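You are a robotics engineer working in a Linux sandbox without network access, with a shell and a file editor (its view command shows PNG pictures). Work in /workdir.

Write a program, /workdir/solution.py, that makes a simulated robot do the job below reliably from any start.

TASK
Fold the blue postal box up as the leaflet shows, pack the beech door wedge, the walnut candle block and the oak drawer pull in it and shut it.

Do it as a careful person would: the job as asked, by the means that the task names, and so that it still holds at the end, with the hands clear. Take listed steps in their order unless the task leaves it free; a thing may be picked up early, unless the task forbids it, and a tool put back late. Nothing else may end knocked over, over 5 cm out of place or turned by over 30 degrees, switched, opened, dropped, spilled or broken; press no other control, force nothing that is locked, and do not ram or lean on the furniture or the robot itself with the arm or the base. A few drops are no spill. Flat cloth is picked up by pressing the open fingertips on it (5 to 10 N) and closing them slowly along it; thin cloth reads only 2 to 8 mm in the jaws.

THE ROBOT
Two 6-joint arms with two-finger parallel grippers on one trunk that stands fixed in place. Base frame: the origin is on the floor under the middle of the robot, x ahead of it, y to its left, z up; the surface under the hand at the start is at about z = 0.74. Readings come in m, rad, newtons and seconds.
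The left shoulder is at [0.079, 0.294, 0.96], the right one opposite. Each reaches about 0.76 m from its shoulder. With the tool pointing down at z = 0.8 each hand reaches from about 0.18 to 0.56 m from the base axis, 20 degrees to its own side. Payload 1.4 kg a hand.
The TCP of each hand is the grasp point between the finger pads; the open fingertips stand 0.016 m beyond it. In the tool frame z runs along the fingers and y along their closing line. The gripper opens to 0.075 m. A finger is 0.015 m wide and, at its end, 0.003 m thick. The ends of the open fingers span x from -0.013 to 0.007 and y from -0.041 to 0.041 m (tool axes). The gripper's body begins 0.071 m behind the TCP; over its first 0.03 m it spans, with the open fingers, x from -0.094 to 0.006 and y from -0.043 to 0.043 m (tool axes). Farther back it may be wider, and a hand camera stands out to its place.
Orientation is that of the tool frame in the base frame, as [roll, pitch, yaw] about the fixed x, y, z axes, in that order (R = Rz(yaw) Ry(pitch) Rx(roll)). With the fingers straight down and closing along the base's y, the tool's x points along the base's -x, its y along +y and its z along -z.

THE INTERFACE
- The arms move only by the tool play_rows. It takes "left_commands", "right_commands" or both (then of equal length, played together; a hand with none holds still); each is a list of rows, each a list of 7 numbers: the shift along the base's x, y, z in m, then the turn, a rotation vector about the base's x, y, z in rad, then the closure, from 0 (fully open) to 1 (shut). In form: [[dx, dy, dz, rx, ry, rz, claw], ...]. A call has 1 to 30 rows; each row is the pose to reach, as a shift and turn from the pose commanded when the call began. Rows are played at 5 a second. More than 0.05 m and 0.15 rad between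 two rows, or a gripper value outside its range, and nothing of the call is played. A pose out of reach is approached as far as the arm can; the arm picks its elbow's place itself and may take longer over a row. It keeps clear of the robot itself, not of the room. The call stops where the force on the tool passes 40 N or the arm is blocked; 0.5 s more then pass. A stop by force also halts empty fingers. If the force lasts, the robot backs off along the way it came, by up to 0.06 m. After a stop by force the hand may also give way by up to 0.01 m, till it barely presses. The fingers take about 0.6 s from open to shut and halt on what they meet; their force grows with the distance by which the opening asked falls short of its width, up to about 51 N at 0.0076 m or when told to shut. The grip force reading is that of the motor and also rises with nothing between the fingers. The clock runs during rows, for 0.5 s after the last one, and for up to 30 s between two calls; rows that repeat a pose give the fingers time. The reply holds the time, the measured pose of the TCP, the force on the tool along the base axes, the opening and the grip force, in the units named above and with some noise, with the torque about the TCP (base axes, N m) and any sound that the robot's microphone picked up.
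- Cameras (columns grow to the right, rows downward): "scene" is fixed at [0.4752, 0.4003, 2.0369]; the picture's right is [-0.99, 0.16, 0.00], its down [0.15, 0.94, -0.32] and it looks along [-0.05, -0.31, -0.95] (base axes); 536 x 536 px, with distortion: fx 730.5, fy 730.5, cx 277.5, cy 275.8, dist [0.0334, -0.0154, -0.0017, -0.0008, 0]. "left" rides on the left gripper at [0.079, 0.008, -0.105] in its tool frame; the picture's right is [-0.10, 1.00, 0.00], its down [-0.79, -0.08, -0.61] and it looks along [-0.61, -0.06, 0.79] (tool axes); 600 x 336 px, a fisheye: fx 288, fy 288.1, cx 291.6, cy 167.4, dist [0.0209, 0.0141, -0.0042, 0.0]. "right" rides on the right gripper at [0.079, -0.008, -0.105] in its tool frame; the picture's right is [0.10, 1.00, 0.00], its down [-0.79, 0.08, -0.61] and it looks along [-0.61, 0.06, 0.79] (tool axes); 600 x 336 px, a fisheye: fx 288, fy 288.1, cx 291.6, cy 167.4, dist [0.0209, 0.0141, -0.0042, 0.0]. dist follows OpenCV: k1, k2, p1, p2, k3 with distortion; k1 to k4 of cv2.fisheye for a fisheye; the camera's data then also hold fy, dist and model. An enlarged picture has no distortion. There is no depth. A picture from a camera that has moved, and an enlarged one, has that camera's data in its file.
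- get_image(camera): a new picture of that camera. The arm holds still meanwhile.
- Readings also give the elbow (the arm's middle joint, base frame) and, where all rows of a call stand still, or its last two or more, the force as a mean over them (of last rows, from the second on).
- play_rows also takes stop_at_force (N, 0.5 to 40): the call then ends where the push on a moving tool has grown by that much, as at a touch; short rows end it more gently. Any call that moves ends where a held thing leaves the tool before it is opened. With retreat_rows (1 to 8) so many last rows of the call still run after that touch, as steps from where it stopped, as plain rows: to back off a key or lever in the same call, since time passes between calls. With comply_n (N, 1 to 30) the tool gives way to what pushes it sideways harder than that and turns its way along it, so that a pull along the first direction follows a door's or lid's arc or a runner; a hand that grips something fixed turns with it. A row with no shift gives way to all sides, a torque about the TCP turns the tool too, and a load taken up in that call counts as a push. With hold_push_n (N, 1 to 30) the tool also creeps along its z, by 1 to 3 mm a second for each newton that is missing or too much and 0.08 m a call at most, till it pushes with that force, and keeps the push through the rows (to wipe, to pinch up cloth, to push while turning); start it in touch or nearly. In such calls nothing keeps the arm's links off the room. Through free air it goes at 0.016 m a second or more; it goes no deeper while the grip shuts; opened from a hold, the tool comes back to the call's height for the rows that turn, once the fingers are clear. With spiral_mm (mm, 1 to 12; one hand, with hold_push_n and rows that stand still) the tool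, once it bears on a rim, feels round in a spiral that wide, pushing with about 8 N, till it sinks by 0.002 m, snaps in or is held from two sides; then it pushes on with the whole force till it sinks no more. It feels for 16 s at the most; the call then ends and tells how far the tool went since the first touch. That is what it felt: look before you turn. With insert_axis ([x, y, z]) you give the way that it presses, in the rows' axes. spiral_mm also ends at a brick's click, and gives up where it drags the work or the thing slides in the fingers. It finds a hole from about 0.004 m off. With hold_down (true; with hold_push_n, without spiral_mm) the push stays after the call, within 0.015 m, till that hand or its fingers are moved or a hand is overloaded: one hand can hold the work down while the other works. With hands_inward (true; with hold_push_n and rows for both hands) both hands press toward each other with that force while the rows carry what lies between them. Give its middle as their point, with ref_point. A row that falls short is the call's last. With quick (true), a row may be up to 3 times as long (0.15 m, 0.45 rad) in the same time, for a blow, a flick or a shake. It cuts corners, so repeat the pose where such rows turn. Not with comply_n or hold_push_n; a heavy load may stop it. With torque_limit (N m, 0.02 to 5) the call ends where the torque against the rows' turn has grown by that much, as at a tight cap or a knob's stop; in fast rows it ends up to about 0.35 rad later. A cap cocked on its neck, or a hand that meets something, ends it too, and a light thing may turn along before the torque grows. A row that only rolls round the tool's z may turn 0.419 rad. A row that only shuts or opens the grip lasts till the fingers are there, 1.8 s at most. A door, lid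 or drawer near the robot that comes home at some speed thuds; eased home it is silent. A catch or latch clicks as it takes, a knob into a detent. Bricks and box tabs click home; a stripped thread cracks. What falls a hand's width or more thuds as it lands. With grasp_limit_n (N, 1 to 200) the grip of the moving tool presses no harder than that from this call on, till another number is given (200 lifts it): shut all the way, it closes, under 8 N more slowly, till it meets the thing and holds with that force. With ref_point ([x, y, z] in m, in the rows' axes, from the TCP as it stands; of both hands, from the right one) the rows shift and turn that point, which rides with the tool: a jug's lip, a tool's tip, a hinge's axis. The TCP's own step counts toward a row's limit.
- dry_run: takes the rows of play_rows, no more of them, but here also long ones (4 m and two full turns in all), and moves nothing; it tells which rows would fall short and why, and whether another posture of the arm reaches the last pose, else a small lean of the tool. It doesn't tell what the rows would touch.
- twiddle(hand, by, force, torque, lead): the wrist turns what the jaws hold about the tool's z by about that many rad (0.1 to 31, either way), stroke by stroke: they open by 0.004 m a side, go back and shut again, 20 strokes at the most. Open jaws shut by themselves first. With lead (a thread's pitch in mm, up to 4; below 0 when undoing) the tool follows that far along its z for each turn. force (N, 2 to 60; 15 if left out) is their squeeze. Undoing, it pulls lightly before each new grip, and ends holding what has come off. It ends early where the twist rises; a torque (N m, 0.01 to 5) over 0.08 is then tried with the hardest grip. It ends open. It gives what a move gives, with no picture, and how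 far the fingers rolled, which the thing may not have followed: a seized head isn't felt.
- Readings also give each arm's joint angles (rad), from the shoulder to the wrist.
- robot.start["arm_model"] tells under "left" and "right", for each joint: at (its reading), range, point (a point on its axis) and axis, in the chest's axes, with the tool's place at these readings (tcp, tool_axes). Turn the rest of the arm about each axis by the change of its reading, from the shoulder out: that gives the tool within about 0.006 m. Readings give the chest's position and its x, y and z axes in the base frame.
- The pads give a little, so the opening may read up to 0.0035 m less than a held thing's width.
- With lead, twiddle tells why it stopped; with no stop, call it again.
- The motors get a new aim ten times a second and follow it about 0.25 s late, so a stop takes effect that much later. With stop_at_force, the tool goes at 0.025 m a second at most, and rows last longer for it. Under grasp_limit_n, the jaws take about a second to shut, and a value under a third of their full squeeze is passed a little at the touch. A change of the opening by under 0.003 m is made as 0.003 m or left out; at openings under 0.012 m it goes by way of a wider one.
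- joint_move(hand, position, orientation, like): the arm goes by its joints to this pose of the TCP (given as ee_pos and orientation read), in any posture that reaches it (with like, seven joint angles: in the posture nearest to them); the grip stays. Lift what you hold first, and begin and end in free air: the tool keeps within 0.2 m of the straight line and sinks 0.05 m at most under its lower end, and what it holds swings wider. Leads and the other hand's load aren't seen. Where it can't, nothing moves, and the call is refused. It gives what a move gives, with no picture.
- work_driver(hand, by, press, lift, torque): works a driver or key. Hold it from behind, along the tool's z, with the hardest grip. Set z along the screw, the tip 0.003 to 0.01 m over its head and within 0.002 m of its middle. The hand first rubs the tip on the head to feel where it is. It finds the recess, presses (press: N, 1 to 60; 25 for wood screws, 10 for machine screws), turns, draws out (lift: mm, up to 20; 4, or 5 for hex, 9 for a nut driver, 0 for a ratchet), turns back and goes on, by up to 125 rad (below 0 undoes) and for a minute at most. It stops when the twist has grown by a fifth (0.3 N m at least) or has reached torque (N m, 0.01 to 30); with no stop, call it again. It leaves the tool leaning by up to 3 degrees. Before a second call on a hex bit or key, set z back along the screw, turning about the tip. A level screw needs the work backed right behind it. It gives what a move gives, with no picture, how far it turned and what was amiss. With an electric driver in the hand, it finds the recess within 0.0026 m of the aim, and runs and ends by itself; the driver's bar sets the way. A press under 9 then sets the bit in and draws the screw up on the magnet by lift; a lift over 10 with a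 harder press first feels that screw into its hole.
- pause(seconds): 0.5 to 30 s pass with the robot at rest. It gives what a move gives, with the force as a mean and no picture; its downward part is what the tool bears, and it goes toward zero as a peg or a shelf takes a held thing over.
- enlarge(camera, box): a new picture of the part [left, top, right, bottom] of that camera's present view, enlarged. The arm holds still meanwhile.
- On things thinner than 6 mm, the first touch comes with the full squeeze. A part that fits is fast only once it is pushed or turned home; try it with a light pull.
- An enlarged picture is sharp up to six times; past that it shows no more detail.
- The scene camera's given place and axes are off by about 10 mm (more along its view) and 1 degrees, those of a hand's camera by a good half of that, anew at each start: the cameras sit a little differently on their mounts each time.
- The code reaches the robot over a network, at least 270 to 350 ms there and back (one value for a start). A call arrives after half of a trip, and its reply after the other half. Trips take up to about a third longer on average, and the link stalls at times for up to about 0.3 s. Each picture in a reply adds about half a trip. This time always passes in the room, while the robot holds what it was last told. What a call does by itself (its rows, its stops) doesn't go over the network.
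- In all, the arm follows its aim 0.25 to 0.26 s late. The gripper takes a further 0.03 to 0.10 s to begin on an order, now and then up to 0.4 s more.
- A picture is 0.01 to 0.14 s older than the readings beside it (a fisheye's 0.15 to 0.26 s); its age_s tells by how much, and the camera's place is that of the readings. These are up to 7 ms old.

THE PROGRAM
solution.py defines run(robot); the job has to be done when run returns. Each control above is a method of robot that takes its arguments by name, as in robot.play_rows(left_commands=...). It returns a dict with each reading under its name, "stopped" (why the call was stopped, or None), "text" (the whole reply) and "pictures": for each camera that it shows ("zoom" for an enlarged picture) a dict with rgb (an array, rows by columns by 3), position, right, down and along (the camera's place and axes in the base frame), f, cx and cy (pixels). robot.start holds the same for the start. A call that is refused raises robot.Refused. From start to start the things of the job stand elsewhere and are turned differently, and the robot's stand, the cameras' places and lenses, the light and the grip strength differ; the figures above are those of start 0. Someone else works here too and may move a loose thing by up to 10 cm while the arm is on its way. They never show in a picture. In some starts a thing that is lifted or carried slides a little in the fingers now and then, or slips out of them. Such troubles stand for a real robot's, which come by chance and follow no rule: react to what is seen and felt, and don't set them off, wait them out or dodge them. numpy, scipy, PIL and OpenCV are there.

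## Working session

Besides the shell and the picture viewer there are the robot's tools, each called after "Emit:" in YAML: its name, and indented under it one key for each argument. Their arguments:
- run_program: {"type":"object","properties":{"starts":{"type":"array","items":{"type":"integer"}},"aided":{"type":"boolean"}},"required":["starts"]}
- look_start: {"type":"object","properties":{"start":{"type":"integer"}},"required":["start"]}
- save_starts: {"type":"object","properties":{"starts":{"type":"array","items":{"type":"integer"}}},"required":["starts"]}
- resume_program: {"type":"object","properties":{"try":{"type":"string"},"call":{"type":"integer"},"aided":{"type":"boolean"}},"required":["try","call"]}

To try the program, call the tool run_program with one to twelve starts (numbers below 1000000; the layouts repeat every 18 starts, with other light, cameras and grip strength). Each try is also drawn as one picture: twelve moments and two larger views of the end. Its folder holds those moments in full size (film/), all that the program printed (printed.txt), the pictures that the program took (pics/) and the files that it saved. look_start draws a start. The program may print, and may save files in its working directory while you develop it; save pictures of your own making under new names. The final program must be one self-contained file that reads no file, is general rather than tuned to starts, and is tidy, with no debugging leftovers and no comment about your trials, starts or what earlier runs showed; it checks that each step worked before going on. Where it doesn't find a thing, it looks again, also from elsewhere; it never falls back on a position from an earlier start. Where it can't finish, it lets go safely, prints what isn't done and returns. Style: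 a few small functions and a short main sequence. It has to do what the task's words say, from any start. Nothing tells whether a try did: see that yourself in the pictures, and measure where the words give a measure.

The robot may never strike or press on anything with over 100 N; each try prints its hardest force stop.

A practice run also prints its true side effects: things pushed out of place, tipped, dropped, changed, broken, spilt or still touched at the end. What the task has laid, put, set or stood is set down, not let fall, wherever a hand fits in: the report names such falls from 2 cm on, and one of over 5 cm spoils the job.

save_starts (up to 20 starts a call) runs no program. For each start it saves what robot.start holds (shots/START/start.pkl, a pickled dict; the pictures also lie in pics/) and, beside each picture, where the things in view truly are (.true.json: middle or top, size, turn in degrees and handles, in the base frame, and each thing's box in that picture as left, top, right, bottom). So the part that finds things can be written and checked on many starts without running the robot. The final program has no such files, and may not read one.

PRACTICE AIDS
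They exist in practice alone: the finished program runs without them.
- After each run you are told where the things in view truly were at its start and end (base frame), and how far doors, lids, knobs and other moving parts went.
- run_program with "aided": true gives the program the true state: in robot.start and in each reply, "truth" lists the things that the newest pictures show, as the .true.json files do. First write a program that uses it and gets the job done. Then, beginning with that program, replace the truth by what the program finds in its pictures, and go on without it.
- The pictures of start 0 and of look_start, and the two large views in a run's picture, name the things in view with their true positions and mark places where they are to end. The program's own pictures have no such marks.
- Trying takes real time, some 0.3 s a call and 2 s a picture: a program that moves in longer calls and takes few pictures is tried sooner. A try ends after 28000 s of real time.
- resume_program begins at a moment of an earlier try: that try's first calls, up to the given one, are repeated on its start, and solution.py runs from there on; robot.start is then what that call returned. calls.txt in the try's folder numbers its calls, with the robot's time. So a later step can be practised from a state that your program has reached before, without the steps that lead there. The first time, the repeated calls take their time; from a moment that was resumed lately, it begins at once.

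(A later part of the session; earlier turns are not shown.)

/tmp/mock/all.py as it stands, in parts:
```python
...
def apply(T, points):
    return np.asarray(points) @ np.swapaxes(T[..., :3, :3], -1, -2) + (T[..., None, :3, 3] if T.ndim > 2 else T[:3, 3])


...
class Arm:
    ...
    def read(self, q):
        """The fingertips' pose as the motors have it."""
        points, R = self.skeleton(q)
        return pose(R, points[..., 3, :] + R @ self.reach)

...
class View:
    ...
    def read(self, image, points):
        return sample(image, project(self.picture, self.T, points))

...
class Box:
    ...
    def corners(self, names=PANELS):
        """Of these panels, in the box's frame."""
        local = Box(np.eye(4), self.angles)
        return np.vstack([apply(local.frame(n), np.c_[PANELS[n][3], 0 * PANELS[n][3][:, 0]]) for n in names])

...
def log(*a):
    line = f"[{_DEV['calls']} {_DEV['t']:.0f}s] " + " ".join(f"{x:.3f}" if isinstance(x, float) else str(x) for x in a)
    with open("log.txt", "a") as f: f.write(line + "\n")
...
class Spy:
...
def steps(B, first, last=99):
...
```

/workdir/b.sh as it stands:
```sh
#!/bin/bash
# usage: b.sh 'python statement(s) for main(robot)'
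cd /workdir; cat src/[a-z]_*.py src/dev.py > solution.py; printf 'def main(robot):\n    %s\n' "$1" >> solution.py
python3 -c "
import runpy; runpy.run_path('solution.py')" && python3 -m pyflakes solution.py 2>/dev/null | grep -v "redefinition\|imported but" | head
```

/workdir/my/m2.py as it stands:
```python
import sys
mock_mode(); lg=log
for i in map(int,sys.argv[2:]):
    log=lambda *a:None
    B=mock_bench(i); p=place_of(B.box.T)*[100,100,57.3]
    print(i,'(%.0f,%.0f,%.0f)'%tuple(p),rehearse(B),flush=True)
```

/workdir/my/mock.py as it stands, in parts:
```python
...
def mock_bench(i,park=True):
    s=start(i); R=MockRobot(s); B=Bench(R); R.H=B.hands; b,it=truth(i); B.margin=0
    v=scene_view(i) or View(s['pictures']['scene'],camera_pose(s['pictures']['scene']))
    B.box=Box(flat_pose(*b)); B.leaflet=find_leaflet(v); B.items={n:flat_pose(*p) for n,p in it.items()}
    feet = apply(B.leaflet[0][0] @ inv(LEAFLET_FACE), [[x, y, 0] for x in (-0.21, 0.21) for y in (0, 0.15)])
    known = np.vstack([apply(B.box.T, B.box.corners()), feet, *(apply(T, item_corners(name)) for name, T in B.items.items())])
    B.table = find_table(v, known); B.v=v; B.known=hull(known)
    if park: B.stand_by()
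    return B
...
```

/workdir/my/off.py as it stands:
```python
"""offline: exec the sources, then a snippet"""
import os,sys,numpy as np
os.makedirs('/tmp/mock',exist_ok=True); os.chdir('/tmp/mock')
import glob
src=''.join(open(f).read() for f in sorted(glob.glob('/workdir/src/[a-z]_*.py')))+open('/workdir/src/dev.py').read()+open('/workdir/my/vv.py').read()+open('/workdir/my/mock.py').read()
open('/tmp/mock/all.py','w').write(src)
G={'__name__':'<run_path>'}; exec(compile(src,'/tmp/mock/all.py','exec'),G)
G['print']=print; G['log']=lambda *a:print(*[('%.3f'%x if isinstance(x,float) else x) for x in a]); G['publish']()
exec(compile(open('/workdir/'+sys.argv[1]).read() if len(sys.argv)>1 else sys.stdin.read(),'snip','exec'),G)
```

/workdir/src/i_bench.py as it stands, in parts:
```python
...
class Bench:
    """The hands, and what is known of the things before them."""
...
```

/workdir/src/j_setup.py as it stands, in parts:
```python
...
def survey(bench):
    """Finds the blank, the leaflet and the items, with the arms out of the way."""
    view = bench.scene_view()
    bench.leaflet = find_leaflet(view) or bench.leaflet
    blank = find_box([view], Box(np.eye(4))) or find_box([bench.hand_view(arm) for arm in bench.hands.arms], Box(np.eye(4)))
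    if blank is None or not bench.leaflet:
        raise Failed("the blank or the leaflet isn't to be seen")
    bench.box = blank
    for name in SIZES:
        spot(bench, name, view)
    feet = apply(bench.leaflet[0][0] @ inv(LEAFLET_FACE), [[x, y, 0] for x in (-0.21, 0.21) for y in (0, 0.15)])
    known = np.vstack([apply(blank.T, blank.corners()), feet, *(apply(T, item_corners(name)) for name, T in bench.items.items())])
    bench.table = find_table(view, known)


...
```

View /workdir/my/a.png

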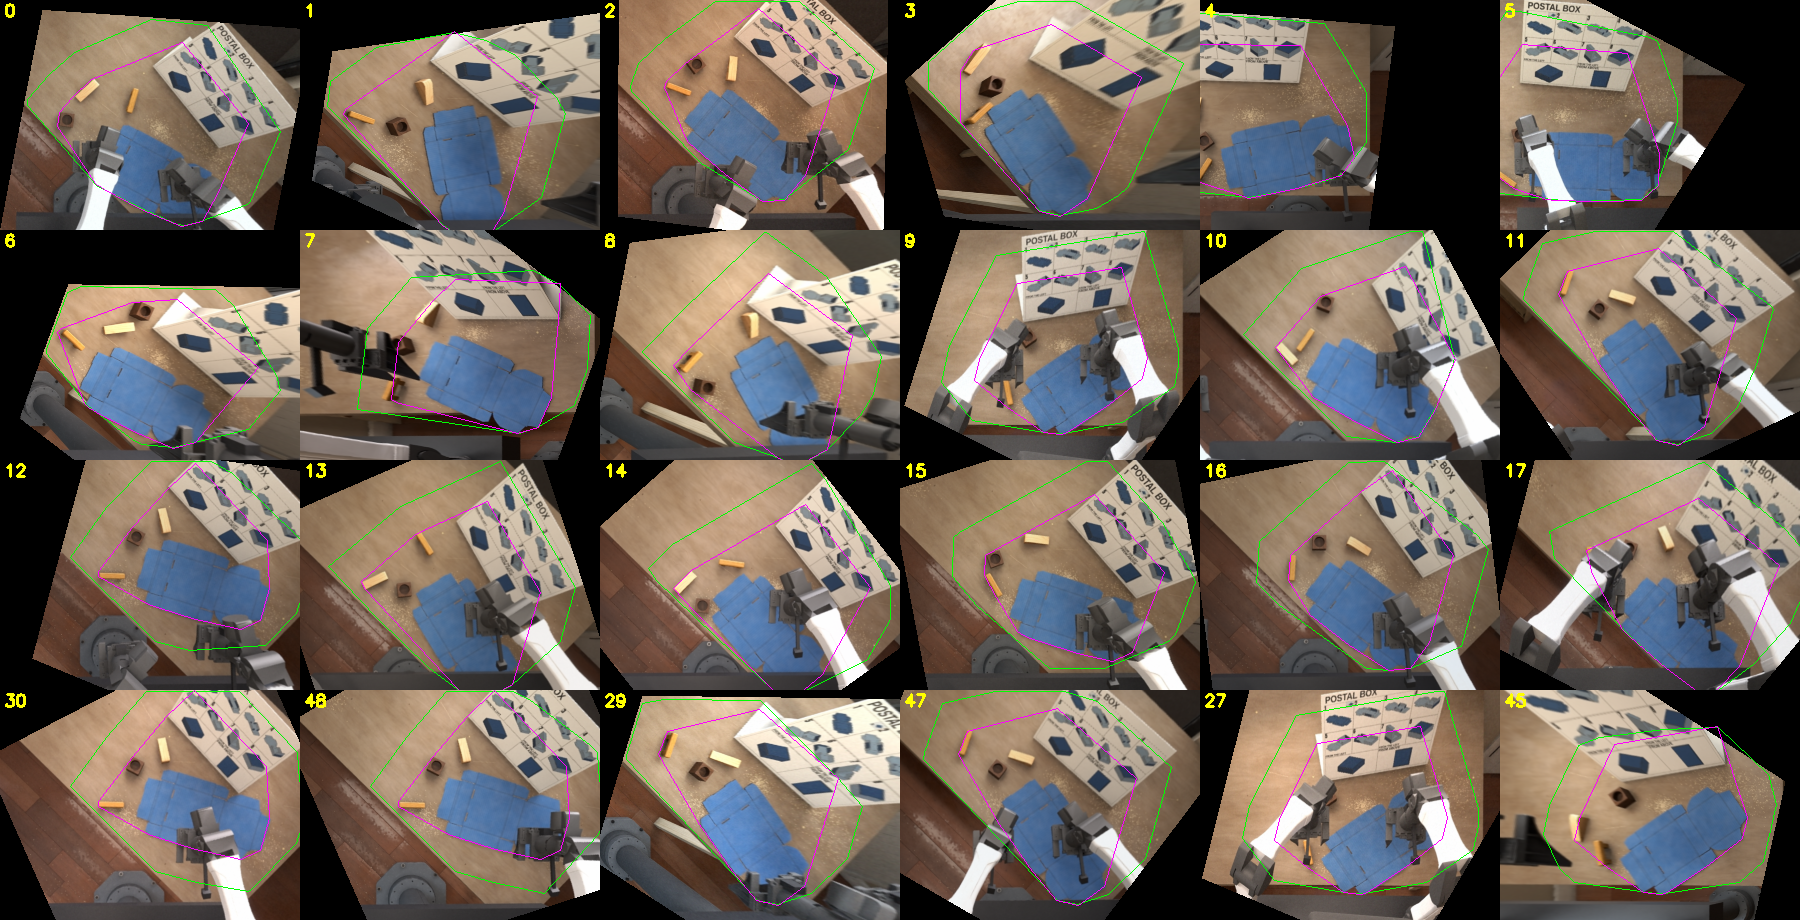

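```bash
cd /workdir && python3 - <<'E'
def sub(path, old, new, count=1):
    s=open(path).read(); assert old in s, (path, old); open(path,'w').write(s.replace(old,new,count))
sub('src/j_setup.py','apply(blank.T, blank.corners()), feet,','apply(blank.T, 0.8 * blank.corners()), feet,')
sub('my/mock.py','apply(B.box.T, B.box.corners()), feet,','apply(B.box.T, 0.8 * B.box.corners()), feet,')
E
./b.sh 'steps(Bench(Spy(robot)),0,1)'
```

```text
(no output)
```

Emit:
run_program:
  starts: [0,1,7,12]
  aided: true

```text
start 0: the program ran to its end; ended at 322 s after 122 calls; force stops 0; side effects: none; picture: runs/055_start0/film.png
truly, at the start (base frame, m): blue postal box middle [0.325, -0.053, 0.741], turned 152.0 degrees; beech door wedge middle [0.636, 0.159, 0.754], turned 133.0 degrees; blue postal box inside top [0.324, -0.055, 0.743], turned 152.0 degrees; walnut candle block middle [0.519, 0.24, 0.754], turned -7.0 degrees; oak drawer pull middle [0.597, -0.02, 0.754], turned 164.0 degrees; blue postal box inner wall middle [0.401, 0.093, 0.741], turned to -0.0 degrees (shut 90.0, open 0.0); blue postal box right front ear middle [0.275, 0.094, 0.741], turned to -0.0 degrees (shut 90.0, open 0.0); blue postal box back wall middle [0.275, -0.148, 0.741], turned to -0.0 degrees (shut 90.0, open 0.0); blue postal box wall top middle [0.388, 0.067, 0.741], turned to -0.0 degrees (shut 90.0, open 0.0); blue postal box right back ear middle [0.176, -0.096, 0.741], turned to 0.0 degrees (shut 90.0, open 0.0); blue postal box right side middle [0.226, -0.001, 0.741], turned to -0.0 degrees (shut 90.0, open 0.0); blue postal box front wall middle [0.375, 0.042, 0.741], turned to -0.0 degrees (shut 90.0, open 0.0); blue postal box left back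 ear middle [0.375, -0.2, 0.741], turned to 0.0 degrees (shut 90.0, open 0.0); blue postal box lid middle [0.228, -0.239, 0.741], turned to 0.0 degrees (shut 90.0, open 0.0); blue postal box left side middle [0.424, -0.105, 0.741], turned to 0.0 degrees (shut 90.0, open 0.0); blue postal box right lid wing middle [0.136, -0.195, 0.741], turned to 0.0 degrees (shut 90.0, open 0.0)
truly, at the end (base frame, m): blue postal box middle [0.375, 0.008, 0.741], turned 180.0 degrees; beech door wedge middle [0.636, 0.159, 0.754], turned 133.0 degrees; blue postal box inside top [0.375, 0.007, 0.743], turned 180.0 degrees; walnut candle block middle [0.519, 0.24, 0.754], turned -7.0 degrees; oak drawer pull middle [0.597, -0.02, 0.754], turned 164.0 degrees; blue postal box right side middle [0.284, 0.009, 0.767], turned to 79.5 degrees (shut 90.0, open 0.0); blue postal box right back ear middle [0.284, -0.098, 0.767], turned to -0.3 degrees (shut 90.0, open 0.0); blue postal box back wall middle [0.375, -0.099, 0.742], turned to 0.0 degrees (shut 90.0, open 0.0); blue postal box right front ear middle [0.284, 0.116, 0.767], turned to -0.1 degrees (shut 90.0, open 0.0); blue postal box front wall middle [0.376, 0.116, 0.742], turned to 0.1 degrees (shut 90.0, open 0.0); blue postal box right lid wing middle [0.273, -0.204, 0.742], turned to 0.1 degrees (shut 90.0, open 0.0); blue postal box left side middle [0.466, 0.008, 0.767], turned to 80.3 degrees (shut 90.0, open 0.0); blue postal box left back ear middle [0.466, -0.099, 0.767], turned to -1.0 degrees (shut 90.0, open 0.0); blue postal box lid middle [0.375, -0.201, 0.742], turned to -0.0 degrees (shut 90.0, open 0.0); blue postal box wall top middle [0.376, 0.144, 0.742], turned to -0.1 degrees (shut 90.0, open 0.0);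 blue postal box inner wall middle [0.376, 0.173, 0.742], turned to -0.0 degrees (shut 90.0, open 0.0)
truly, parts that move: blue postal box inner wall turns from 90 (shut) to 0 (open) degrees: -0 at the start, -0 to -0 on the way, -0 at the end; blue postal box right front ear turns from 90 (shut) to 0 (open) degrees: -0 at the start, -0.1 to 0.4 on the way, -0.1 at the end; blue postal box back wall turns from 90 (shut) to 0 (open) degrees: -0 at the start, -0.1 to 0.4 on the way, 0 at the end; blue postal box wall top turns from 90 (shut) to 0 (open) degrees: -0 at the start, -0.1 to -0 on the way, -0.1 at the end; blue postal box right back ear turns from 90 (shut) to 0 (open) degrees: 0 at the start, -0.3 to 0.2 on the way, -0.3 at the end; blue postal box right side turns from 90 (shut) to 0 (open) degrees: -0 at the start, -0 to 134.1 on the way, 79.5 at the end; blue postal box front wall turns from 90 (shut) to 0 (open) degrees: -0 at the start, -0 to 0.7 on the way, 0.1 at the end; blue postal box left back ear turns from 90 (shut) to 0 (open) degrees: 0 at the start, -2.7 to 0 on the way, -1 at the end

start 1: the program ran to its end; ended at 264 s after 107 calls; force stops 2, the hardest at 40 N; side effects: none; picture: runs/055_start1/film.png
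truly, at the start (base frame, m): blue postal box middle [0.38, -0.143, 0.741], turned 101.0 degrees; beech door wedge middle [0.633, 0.01, 0.754], turned -156.0 degrees; blue postal box inside top [0.378, -0.143, 0.743], turned 101.0 degrees; walnut candle block middle [0.5, 0.126, 0.754], turned -155.0 degrees; oak drawer pull middle [0.536, 0.276, 0.754], turned -110.0 degrees; blue postal box back wall middle [0.275, -0.163, 0.741], turned to -0.0 degrees (shut 90.0, open 0.0); blue postal box right back ear middle [0.255, -0.053, 0.741], turned to 0.0 degrees (shut 90.0, open 0.0); blue postal box right side middle [0.359, -0.033, 0.741], turned to 0.0 degrees (shut 90.0, open 0.0); blue postal box lid middle [0.174, -0.181, 0.741], turned to 0.0 degrees (shut 90.0, open 0.0); blue postal box right lid wing middle [0.152, -0.082, 0.741], turned to 0.0 degrees (shut 90.0, open 0.0); blue postal box left back ear middle [0.295, -0.273, 0.741], turned to 0.0 degrees (shut 90.0, open 0.0); blue postal box left side middle [0.4, -0.253, 0.741], turned to 0.0 degrees (shut 90.0, open 0.0); blue postal box front wall middle [0.485, -0.124, 0.741], turned to -0.0 degrees (shut 90.0, open 0.0); blue postal box right front ear middle [0.465, -0.013, 0.741], turned to -0.0 degrees (shut 90.0, open 0.0); blue postal box wall top middle [0.514, -0.118, 0.741], turned to -0.0 degrees (shut 90.0, open 0.0); blue postal box left lid wing middle [0.19, -0.282, 0.741], turned to 0.0 degrees (shut 90.0, open 0.0)
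truly, at the end (base frame, m): blue postal box middle [0.385, -0.16, 0.741], turned 101.0 degrees; beech door wedge middle [0.633, 0.01, 0.754], turned -156.0 degrees; blue postal box inside top [0.383, -0.16, 0.743], turned 101.0 degrees; walnut candle block middle [0.5, 0.126, 0.754], turned -155.0 degrees; oak drawer pull middle [0.536, 0.276, 0.754], turned -110.0 degrees; blue postal box left side middle [0.401, -0.249, 0.767], turned to 81.2 degrees (shut 90.0, open 0.0); blue postal box left front ear middle [0.507, -0.229, 0.767], turned to -0.7 degrees (shut 90.0, open 0.0); blue postal box left back ear middle [0.296, -0.269, 0.767], turned to -0.7 degrees (shut 90.0, open 0.0); blue postal box front wall middle [0.49, -0.14, 0.742], turned to 0.1 degrees (shut 90.0, open 0.0); blue postal box back wall middle [0.279, -0.179, 0.742], turned to 0.0 degrees (shut 90.0, open 0.0); blue postal box wall top middle [0.518, -0.135, 0.742], turned to -0.1 degrees (shut 90.0, open 0.0); blue postal box right side middle [0.368, -0.071, 0.767], turned to 81.0 degrees (shut 90.0, open 0.0); blue postal box inner wall middle [0.546, -0.129, 0.742], turned to -0.0 degrees (shut 90.0, open 0.0); blue postal box right front ear middle [0.474, -0.051, 0.767], turned to -0.3 degrees (shut 90.0, open 0.0); blue postal box right back ear middle [0.263, -0.09, 0.767], turned to -0.3 degrees (shut 90.0, open 0.0); blue postal box left lid wing middle [0.194, -0.299, 0.742], turned to 0.0 degrees (shut 90.0, open 0.0)
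truly, parts that move: blue postal box back wall turns from 90 (shut) to 0 (open) degrees: -0 at the start, -0 to 0.3 on the way, 0 at the end; blue postal box right back ear turns from 90 (shut) to 0 (open) degrees: 0 at the start, -6.2 to 0.1 on the way, -0.3 at the end; blue postal box right side turns from 90 (shut) to 0 (open) degrees: 0 at the start, 0 to 137.6 on the way, 81 at the end; blue postal box lid turns from 90 (shut) to 0 (open) degrees: 0 at the start, -0.2 to 0 on the way, -0.1 at the end; blue postal box right lid wing turns from 90 (shut) to 0 (open) degrees: 0 at the start, 0 to 0.1 on the way, 0.1 at the end; blue postal box left back ear turns from 90 (shut) to 0 (open) degrees: 0 at the start, -4.5 to 0.3 on the way, -0.7 at the end; blue postal box left side turns from 90 (shut) to 0 (open) degrees: 0 at the start, 0 to 136.8 on the way, 81.2 at the end; blue postal box front wall turns from 90 (shut) to 0 (open) degrees: -0 at the start, -0 to 0.5 on the way, 0.1 at the end

start 7: the program ran to its end; ended at 289 s after 108 calls; force stops 1, the hardest at 40 N; side effects: none; picture: runs/055_start7/film.png
truly, at the start (base frame, m): blue postal box middle [0.405, -0.182, 0.741], turned 156.0 degrees; beech door wedge middle [0.664, -0.032, 0.754], turned -19.0 degrees; blue postal box inside top [0.404, -0.184, 0.743], turned 156.0 degrees; walnut candle block middle [0.533, 0.073, 0.754], turned -71.0 degrees; oak drawer pull middle [0.362, 0.104, 0.754], turned -23.0 degrees; blue postal box back wall middle [0.361, -0.28, 0.741], turned to -0.0 degrees (shut 90.0, open 0.0); blue postal box right back ear middle [0.259, -0.234, 0.741], turned to 0.0 degrees (shut 90.0, open 0.0); blue postal box right side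 middle [0.303, -0.136, 0.741], turned to -0.0 degrees (shut 90.0, open 0.0); blue postal box lid middle [0.319, -0.373, 0.741], turned to -0.0 degrees (shut 90.0, open 0.0); blue postal box right lid wing middle [0.225, -0.334, 0.741], turned to 0.0 degrees (shut 90.0, open 0.0); blue postal box left back ear middle [0.463, -0.326, 0.741], turned to 0.0 degrees (shut 90.0, open 0.0); blue postal box left side middle [0.507, -0.229, 0.741], turned to -0.0 degrees (shut 90.0, open 0.0); blue postal box front wall middle [0.449, -0.085, 0.741], turned to -0.0 degrees (shut 90.0, open 0.0); blue postal box right front ear middle [0.347, -0.038, 0.741], turned to -0.0 degrees (shut 90.0, open 0.0); blue postal box left lid wing middle [0.41, -0.418, 0.741], turned to 0.0 degrees (shut 90.0, open 0.0); blue postal box wall top middle [0.461, -0.058, 0.741], turned to -0.0 degrees (shut 90.0, open 0.0)
truly, at the end (base frame, m): blue postal box middle [0.346, -0.158, 0.741], turned 158.0 degrees; beech door wedge middle [0.664, -0.032, 0.754], turned -19.0 degrees; blue postal box inside top [0.345, -0.159, 0.743], turned 158.0 degrees; walnut candle block middle [0.533, 0.073, 0.754], turned -71.0 degrees; oak drawer pull middle [0.362, 0.104, 0.754], turned -23.0 degrees; blue postal box left side middle [0.43, -0.192, 0.767], turned to 79.9 degrees (shut 90.0, open 0.0); blue postal box left front ear middle [0.471, -0.093, 0.767], turned to -1.1 degrees (shut 90.0, open 0.0); blue postal box left back ear middle [0.39, -0.291, 0.767], turned to -1.2 degrees (shut 90.0, open 0.0); blue postal box front wall middle [0.387, -0.058, 0.742], turned to 0.2 degrees (shut 90.0, open 0.0); blue postal box back wall middle [0.305, -0.257, 0.742], turned to 0.0 degrees (shut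 90.0, open 0.0); blue postal box wall top middle [0.397, -0.032, 0.742], turned to -0.1 degrees (shut 90.0, open 0.0); blue postal box right side middle [0.261, -0.123, 0.767], turned to 78.2 degrees (shut 90.0, open 0.0); blue postal box inner wall middle [0.408, -0.005, 0.742], turned to -0.1 degrees (shut 90.0, open 0.0); blue postal box right front ear middle [0.302, -0.023, 0.766], turned to -0.3 degrees (shut 90.0, open 0.0); blue postal box right back ear middle [0.221, -0.222, 0.766], turned to -0.3 degrees (shut 90.0, open 0.0); blue postal box left lid wing middle [0.36, -0.393, 0.742], turned to 0.2 degrees (shut 90.0, open 0.0)
truly, parts that move: blue postal box back wall turns from 90 (shut) to 0 (open) degrees: -0 at the start, -0 to 0.2 on the way, 0 at the end; blue postal box right back ear turns from 90 (shut) to 0 (open) degrees: 0 at the start, -0.4 to 0 on the way, -0.3 at the end; blue postal box right side turns from 90 (shut) to 0 (open) degrees: -0 at the start, -0 to 134.3 on the way, 78.2 at the end; blue postal box lid turns from 90 (shut) to 0 (open) degrees: -0 at the start, -0.1 to -0 on the way, -0.1 at the end; blue postal box right lid wing turns from 90 (shut) to 0 (open) degrees: 0 at the start, 0 to 0 on the way, -0 at the end; blue postal box left back ear turns from 90 (shut) to 0 (open) degrees: 0 at the start, -2.3 to 0.1 on the way, -1.2 at the end; blue postal box left side turns from 90 (shut) to 0 (open) degrees: -0 at the start, -0 to 135.4 on the way, 79.9 at the end; blue postal box front wall turns from 90 (shut) to 0 (open) degrees: -0 at the start, -0 to 0.7 on the way, 0.2 at the end

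start 12: the program ran to its end; ended at 586 s after 239 calls; force stops 2, the hardest at 40 N; side effects: none; picture: runs/055_start12/film.png
truly, at the start (base frame, m): blue postal box middle [0.518, -0.247, 0.741], turned 163.0 degrees; beech door wedge middle [0.759, -0.153, 0.754], turned 9.0 degrees; blue postal box inside top [0.518, -0.249, 0.743], turned 163.0 degrees; walnut candle block middle [0.694, -0.04, 0.754], turned -117.0 degrees; oak drawer pull middle [0.542, 0.056, 0.754], turned -92.0 degrees; blue postal box right side middle [0.411, -0.214, 0.741], turned to 0.0 degrees (shut 90.0, open 0.0); blue postal box right back ear middle [0.379, -0.316, 0.741], turned to 0.0 degrees (shut 90.0, open 0.0); blue postal box right front ear middle [0.443, -0.111, 0.741], turned to -0.0 degrees (shut 90.0, open 0.0); blue postal box right lid wing middle [0.358, -0.42, 0.741], turned to 0.0 degrees (shut 90.0, open 0.0); blue postal box back wall middle [0.486, -0.35, 0.741], turned to -0.0 degrees (shut 90.0, open 0.0); blue postal box front wall middle [0.55, -0.145, 0.741], turned to -0.0 degrees (shut 90.0, open 0.0); blue postal box wall top middle [0.559, -0.117, 0.741], turned to -0.0 degrees (shut 90.0, open 0.0); blue postal box lid middle [0.456, -0.447, 0.741], turned to 0.0 degrees (shut 90.0, open 0.0); blue postal box inner wall middle [0.567, -0.09, 0.741], turned to -0.0 degrees (shut 90.0, open 0.0); blue postal box left side middle [0.625, -0.281, 0.741], turned to 0.0 degrees (shut 90.0, open 0.0); blue postal box left back ear middle [0.593, -0.383, 0.741], turned to 0.0 degrees (shut 90.0, open 0.0)
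truly, at the end (base frame, m): blue postal box middle [0.448, -0.211, 0.742], turned 172.0 degrees; beech door wedge middle [0.759, -0.153, 0.754], turned 9.0 degrees; blue postal box inside top [0.448, -0.213, 0.743], turned 172.0 degrees; walnut candle block middle [0.694, -0.04, 0.754], turned -117.0 degrees; oak drawer pull middle [0.542, 0.056, 0.754], turned -92.0 degrees; blue postal box right side middle [0.357, -0.198, 0.767], turned to 77.7 degrees (shut 90.0, open 0.0); blue postal box right front ear middle [0.373, -0.092, 0.766], turned to -0.1 degrees (shut 90.0, open 0.0); blue postal box front wall middle [0.464, -0.105, 0.742], turned to 0.3 degrees (shut 90.0, open 0.0); blue postal box right back ear middle [0.342, -0.304, 0.766], turned to 0.2 degrees (shut 90.0, open 0.0); blue postal box wall top middle [0.468, -0.076, 0.742], turned to -0.2 degrees (shut 90.0, open 0.0); blue postal box inner wall middle [0.472, -0.048, 0.742], turned to -0.1 degrees (shut 90.0, open 0.0); blue postal box back wall middle [0.433, -0.317, 0.742], turned to -0.0 degrees (shut 90.0, open 0.0); blue postal box left side middle [0.539, -0.224, 0.767], turned to 79.9 degrees (shut 90.0, open 0.0); blue postal box left front ear middle [0.554, -0.118, 0.767], turned to -1.0 degrees (shut 90.0, open 0.0); blue postal box left back ear middle [0.524, -0.33, 0.766], turned to -1.1 degrees (shut 90.0, open 0.0); blue postal box right lid wing middle [0.317, -0.407, 0.742], turned to 0.1 degrees (shut 90.0, open 0.0)
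truly, parts that move: blue postal box right side turns from 90 (shut) to 0 (open) degrees: 0 at the start, 0 to 131.4 on the way, 77.7 at the end; blue postal box right back ear turns from 90 (shut) to 0 (open) degrees: 0 at the start, 0 to 0.2 on the way, 0.2 at the end; blue postal box right front ear turns from 90 (shut) to 0 (open) degrees: -0 at the start, -0.1 to 0.1 on the way, -0.1 at the end; blue postal box right lid wing turns from 90 (shut) to 0 (open) degrees: 0 at the start, 0 to 0.1 on the way, 0.1 at the end; blue postal box back wall turns from 90 (shut) to 0 (open) degrees: -0 at the start, -0.1 to 0.3 on the way, -0 at the end; blue postal box front wall turns from 90 (shut) to 0 (open) degrees: -0 at the start, -0 to 1 on the way, 0.3 at the end; blue postal box wall top turns from 90 (shut) to 0 (open) degrees: -0 at the start, -0.2 to -0 on the way, -0.2 at the end; blue postal box lid turns from 90 (shut) to 0 (open) degrees: 0 at the start, -0.2 to 0.1 on the way, 0.1 at the end
```

```bash
cd /workdir; cat > my/g.sh <<'E'
#!/bin/bash
# usage: g.sh nruns pattern [width] [tail]
for d in $(ls -d /workdir/runs/* | sort | tail -$1); do echo "== $(basename $d)"; grep -E "$2" $d/log.txt | sed -e 's/np.float64//g; s/array//g; s/  */ /g; s/\[ /[/g' | cut -c1-${3:-200} | tail -${4:-60}; done
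E
chmod +x my/g.sh; my/g.sh 4 'fit|CHECK|PRINT|Error|FAILED|\] G|ook|LOOK|TEXT' 210 24
```

```text
== 055_start0
[38 80s] fit 39.879 155 [0.311 -0.058 2.646] 2.691
[43 80s] look share 0.60 moved 0 
[43 80s] G [9.681 10.573 -0.921] {'beech': ([1., 1., -0.]), 'walnut': ([-1., -0., 0.]), 'oak': ([1., -1., -180.])}
[43 80s] CHECKPOINT 0 call 43 real 120 box=(325, -53, 152.0, 0)
[47 90s] look share 0.40 0.1s moved 2 err 1.4 0.2 0.1 | 
[53 101s] look share 0.35 0.7s moved 6 err 0.2 -0.6 0.1 | 
[61 130s] look share 0.27 0.8s moved 20 err 0.6 -0.3 0.0 | 
[69 160s] look share 0.23 0.6s moved 20 err 0.5 0.5 -0.1 | 
[77 189s] look share 0.25 0.6s moved 1 err 0.1 0.5 0.2 | 
[84 213s] look share 0.30 0.3s moved 3 err 0.9 1.0 0.1 | 
[89 224s] look share 0.36 0.1s moved 1 err 0.9 0.5 0.1 | 
[96 237s] look share 0.55 0.1s moved 4 err 0.5 0.3 0.2 | box=(377, 9, 179.0, 0)
[99 244s] look share 0.65 0.1s moved 2 err 1.6 -2.1 0.2 | 
[104 254s] look share 0.65 0.5s moved 4 err 1.2 0.8 0.2 | 
[109 266s] look share 0.64 0.5s moved 2 err 1.4 1.4 0.2 | 
[115 293s] look share 0.65 0.4s moved 5 err 2.0 1.6 0.1 | 
[121 319s] look share 0.66 0.3s moved 3 err 2.3 1.2 0.2 | 
[122 322s] CHECKPOINT 1 call 122 real 484 side+=80 side-=80 backE-=-1 frontE-=-1? box=(375, 8, 180.0, 0)
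== 055_start1
[40 82s] fit 203.102 155 [0.388 -0.151 1.737] 46.444
[45 82s] look share 0.70 moved 1 
[45 82s] G [-8.274 -7.038 -1.049] {'beech': ([2., 4., -0.]), 'walnut': ([1., 1., -180.]), 'oak': ([1., -0., -180.])}
[45 82s] CHECKPOINT 0 call 45 real 120 box=(380, -143, 101.0, 0)
[48 91s] look share 0.68 0.1s moved 1 err 0.6 -0.5 -0.0 | 
[53 102s] look share 0.67 0.5s moved 15 err -0.9 0.5 -0.1 | 
[60 131s] look share 0.67 0.5s moved 13 err -0.5 0.3 -0.0 | 
[65 142s] look share 0.69 0.4s moved 1 err -0.2 0.5 0.1 | 
[72 169s] look share 0.58 0.4s moved 1 err -1.4 0.2 0.0 | 
[76 176s] look share 0.71 0.1s moved 1 err -0.3 -1.0 -0.1 | 
[77 179s] TEXT ['stopped in row 8 (right hand): the force on the tool passed its limit at 40 N (the readings are from after the stop); the commanded pose is now the measured one']
[82 186s] look share 0.69 0.5s moved 1 err -0.0 0.6 0.0 | 
[83 190s] TEXT ['stopped in row 8 (right hand): the force on the tool passed its limit at 40 N (the readings are from after the stop); the commanded pose is now the measured one']
[88 197s] look share 0.69 0.5s moved 1 err 0.5 1.6 -0.1 | 
[93 209s] look share 0.69 0.4s moved 3 err 0.1 0.8 -0.2 | 
[100 236s] look share 0.68 0.4s moved 14 err 0.5 0.0 -0.1 | 
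[106 261s] look share 0.65 0.4s moved 2 err 0.0 0.9 0.0 | 
[107 264s] CHECKPOINT 1 call 107 real 392 side+=81 side-=81 backE-=-1 frontE-=-1 box=(385, -160, 101.0, 0)
== 055_start12
[141 296s] look share 0.73 0.4s moved 6 err -0.6 -1.4 0.2 | 
[145 306s] look share 0.73 0.4s moved 8 err -0.4 -1.5 0.1 | 
[149 315s] look share 0.73 0.4s moved 5 err -0.3 -1.2 0.0 | 
[153 321s] look share 0.66 0.1s moved 1 err -0.2 0.1 -0.0 | 
[158 332s] look share 0.65 0.4s moved 23 err -0.3 -0.1 0.1 | 
[163 342s] look share 0.64 0.3s moved 21 err -0.5 0.5 0.1 | 
[165 351s] TEXT ['stopped in row 14 (right hand): the arm was blocked (hand on something outside); the commanded pose is now the measured one']
[166 354s] TEXT ['stopped in row 10 (right hand): the arm was blocked (hand on something outside); the commanded pose is now the measured one']
[171 372s] look share 0.60 0.4s moved 16 err -0.1 2.0 0.0 | 
[173 381s] TEXT ['stopped in row 14 (right hand): the arm was blocked (hand on something outside); the commanded pose is now the measured one']
[174 384s] TEXT ['stopped in row 9 (right hand): the arm was blocked (hand on something outside); the commanded pose is now the measured one']
[179 402s] look share 0.57 0.3s moved 22 err -0.0 2.4 0.1 | 
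[186 430s] look share 0.54 0.3s moved 44 err -0.5 1.9 0.1 | 
[187 433s] TEXT ['stopped in row 6 (right hand): the force on the tool passed its limit at 40 N (the readings are from after the stop); the commanded pose is now the measured one']
[194 458s] look share 0.57 0.3s moved 19 err -0.6 0.6 0.0 | 
[200 482s] look share 0.55 0.2s moved 7 err -0.5 0.3 0.2 | 
[205 488s] look share 0.58 0.1s moved 0 err -0.3 0.3 0.2 | 
[212 501s] look share 0.67 0.1s moved 5 err -0.2 0.1 0.0 | side-=81 box=(446, -213, 172.0, 0)
[215 505s] look share 0.73 0.1s moved 0 err -0.3 -0.1 0.1 | 
[220 515s] look share 0.74 0.4s moved 0 err -0.2 0.2 0.1 | 
[226 543s] look share 0.76 0.4s moved 8 err -0.3 0.2 0.2 | 
[231 555s] look share 0.74 0.3s moved 1 err -0.3 0.5 0.1 | 
[238 582s] look share 0.80 0.4s moved 4 err 0.3 0.5 -0.1 | 
[239 585s] CHECKPOINT 1 call 239 real 848 side+=78 side-=80 backE-=-1 frontE-=-1 box=(448, -211, 172.0, 0)
== 055_start7
[38 76s] fit 180.083 155 [0.401 -0.183 2.71 ] 21.071
[43 76s] look share 0.78 moved 1 
[43 76s] G [2.556 1.725 -0.405] {'beech': ([-1., 1., -0.]), 'walnut': ([202., 15., 115.]), 'oak': ([2., -12., -14.])}
[43 76s] CHECKPOINT 0 call 43 real 120 box=(405, -182, 156.0, 0)
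[46 86s] look share 0.87 0.1s moved 1 err 0.6 -0.7 -0.1 | 
[51 96s] look share 0.86 0.4s moved 2 err 0.9 0.5 -0.0 | 
[56 108s] look share 0.84 0.4s moved 2 err 1.5 0.1 -0.0 | 
[62 135s] look share 0.83 0.4s moved 6 err 1.1 0.1 0.1 | 
[63 138s] TEXT ['stopped in row 8 (right hand): the force on the tool passed its limit at 40 N (the readings are from after the stop); the commanded pose is now the measured one']
[70 162s] look share 0.85 0.4s moved 1 err 1.3 0.2 -0.0 | 
[75 169s] look share 0.84 0.1s moved 0 err 1.0 0.3 -0.0 | 
[80 180s] look share 0.84 0.5s moved 15 err 0.9 0.9 -0.1 | 
[87 207s] look share 0.78 0.4s moved 24 err 0.0 0.4 0.0 | 
[94 235s] LOOK share 0.54 0.5s moved 27 err 0.9 0.9 -0.1 side-:+37 | 
[101 262s] look share 0.71 0.4s moved 3 err 0.4 -0.5 -0.0 | 
[107 286s] look share 0.69 0.2s moved 6 err 0.3 0.3 -0.0 | 
[108 288s] CHECKPOINT 1 call 108 real 441 side+=78 side-=80 backE-=-1 frontE-=-1 box=(346, -158, 158.0, 0)
```

```bash
cd /workdir; wc -l src/*; cat b.sh; cat my/g.sh; cat my/l.sh; ls runs | tail -8
```

```text
   105 src/a_base.py
   147 src/b_arm.py
    60 src/c_cam.py
   108 src/d_box.py
   139 src/dev.py
   298 src/e_see.py
   159 src/f_move.py
    61 src/g_shape.py
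   172 src/h_plan.py
   200 src/i_bench.py
    93 src/j_setup.py
   332 src/k_fold.py
   201 src/l_pack.py
   134 src/m_lid.py
    36 src/n_main.py
  2245 total
#!/bin/bash
# usage: b.sh 'python statement(s) for main(robot)'
cd /workdir; cat src/[a-z]_*.py src/dev.py > solution.py; printf 'def main(robot):\n    %s\n' "$1" >> solution.py
python3 -c "
import runpy; runpy.run_path('solution.py')" && python3 -m pyflakes solution.py 2>/dev/null | grep -v "redefinition\|imported but" | head
#!/bin/bash
# usage: g.sh nruns pattern [width] [tail]
for d in $(ls -d /workdir/runs/* | sort | tail -$1); do echo "== $(basename $d)"; grep -E "$2" $d/log.txt | sed -e 's/np.float64//g; s/array//g; s/  */ /g; s/\[ /[/g' | cut -c1-${3:-200} | tail -${4:-60}; done
#!/bin/bash
d=$(ls -d /workdir/runs/* | sort | tail -1); echo $d; grep -v "^$" $d/log.txt | grep -Ev "${3:-zzzz}" | sed -e 's/np.float64//g; s/  */ /g; s/\[ /[/g; s/ tilt 0\b//; s/, 0.74[0-9]\]/]/; s/ [0-9]*s\]/]/' | cut -c1-${2:-220} | tail -${1:-40}
049_start6
050_start6
051_start6
052_start6
055_start0
055_start1
055_start12
055_start7
```

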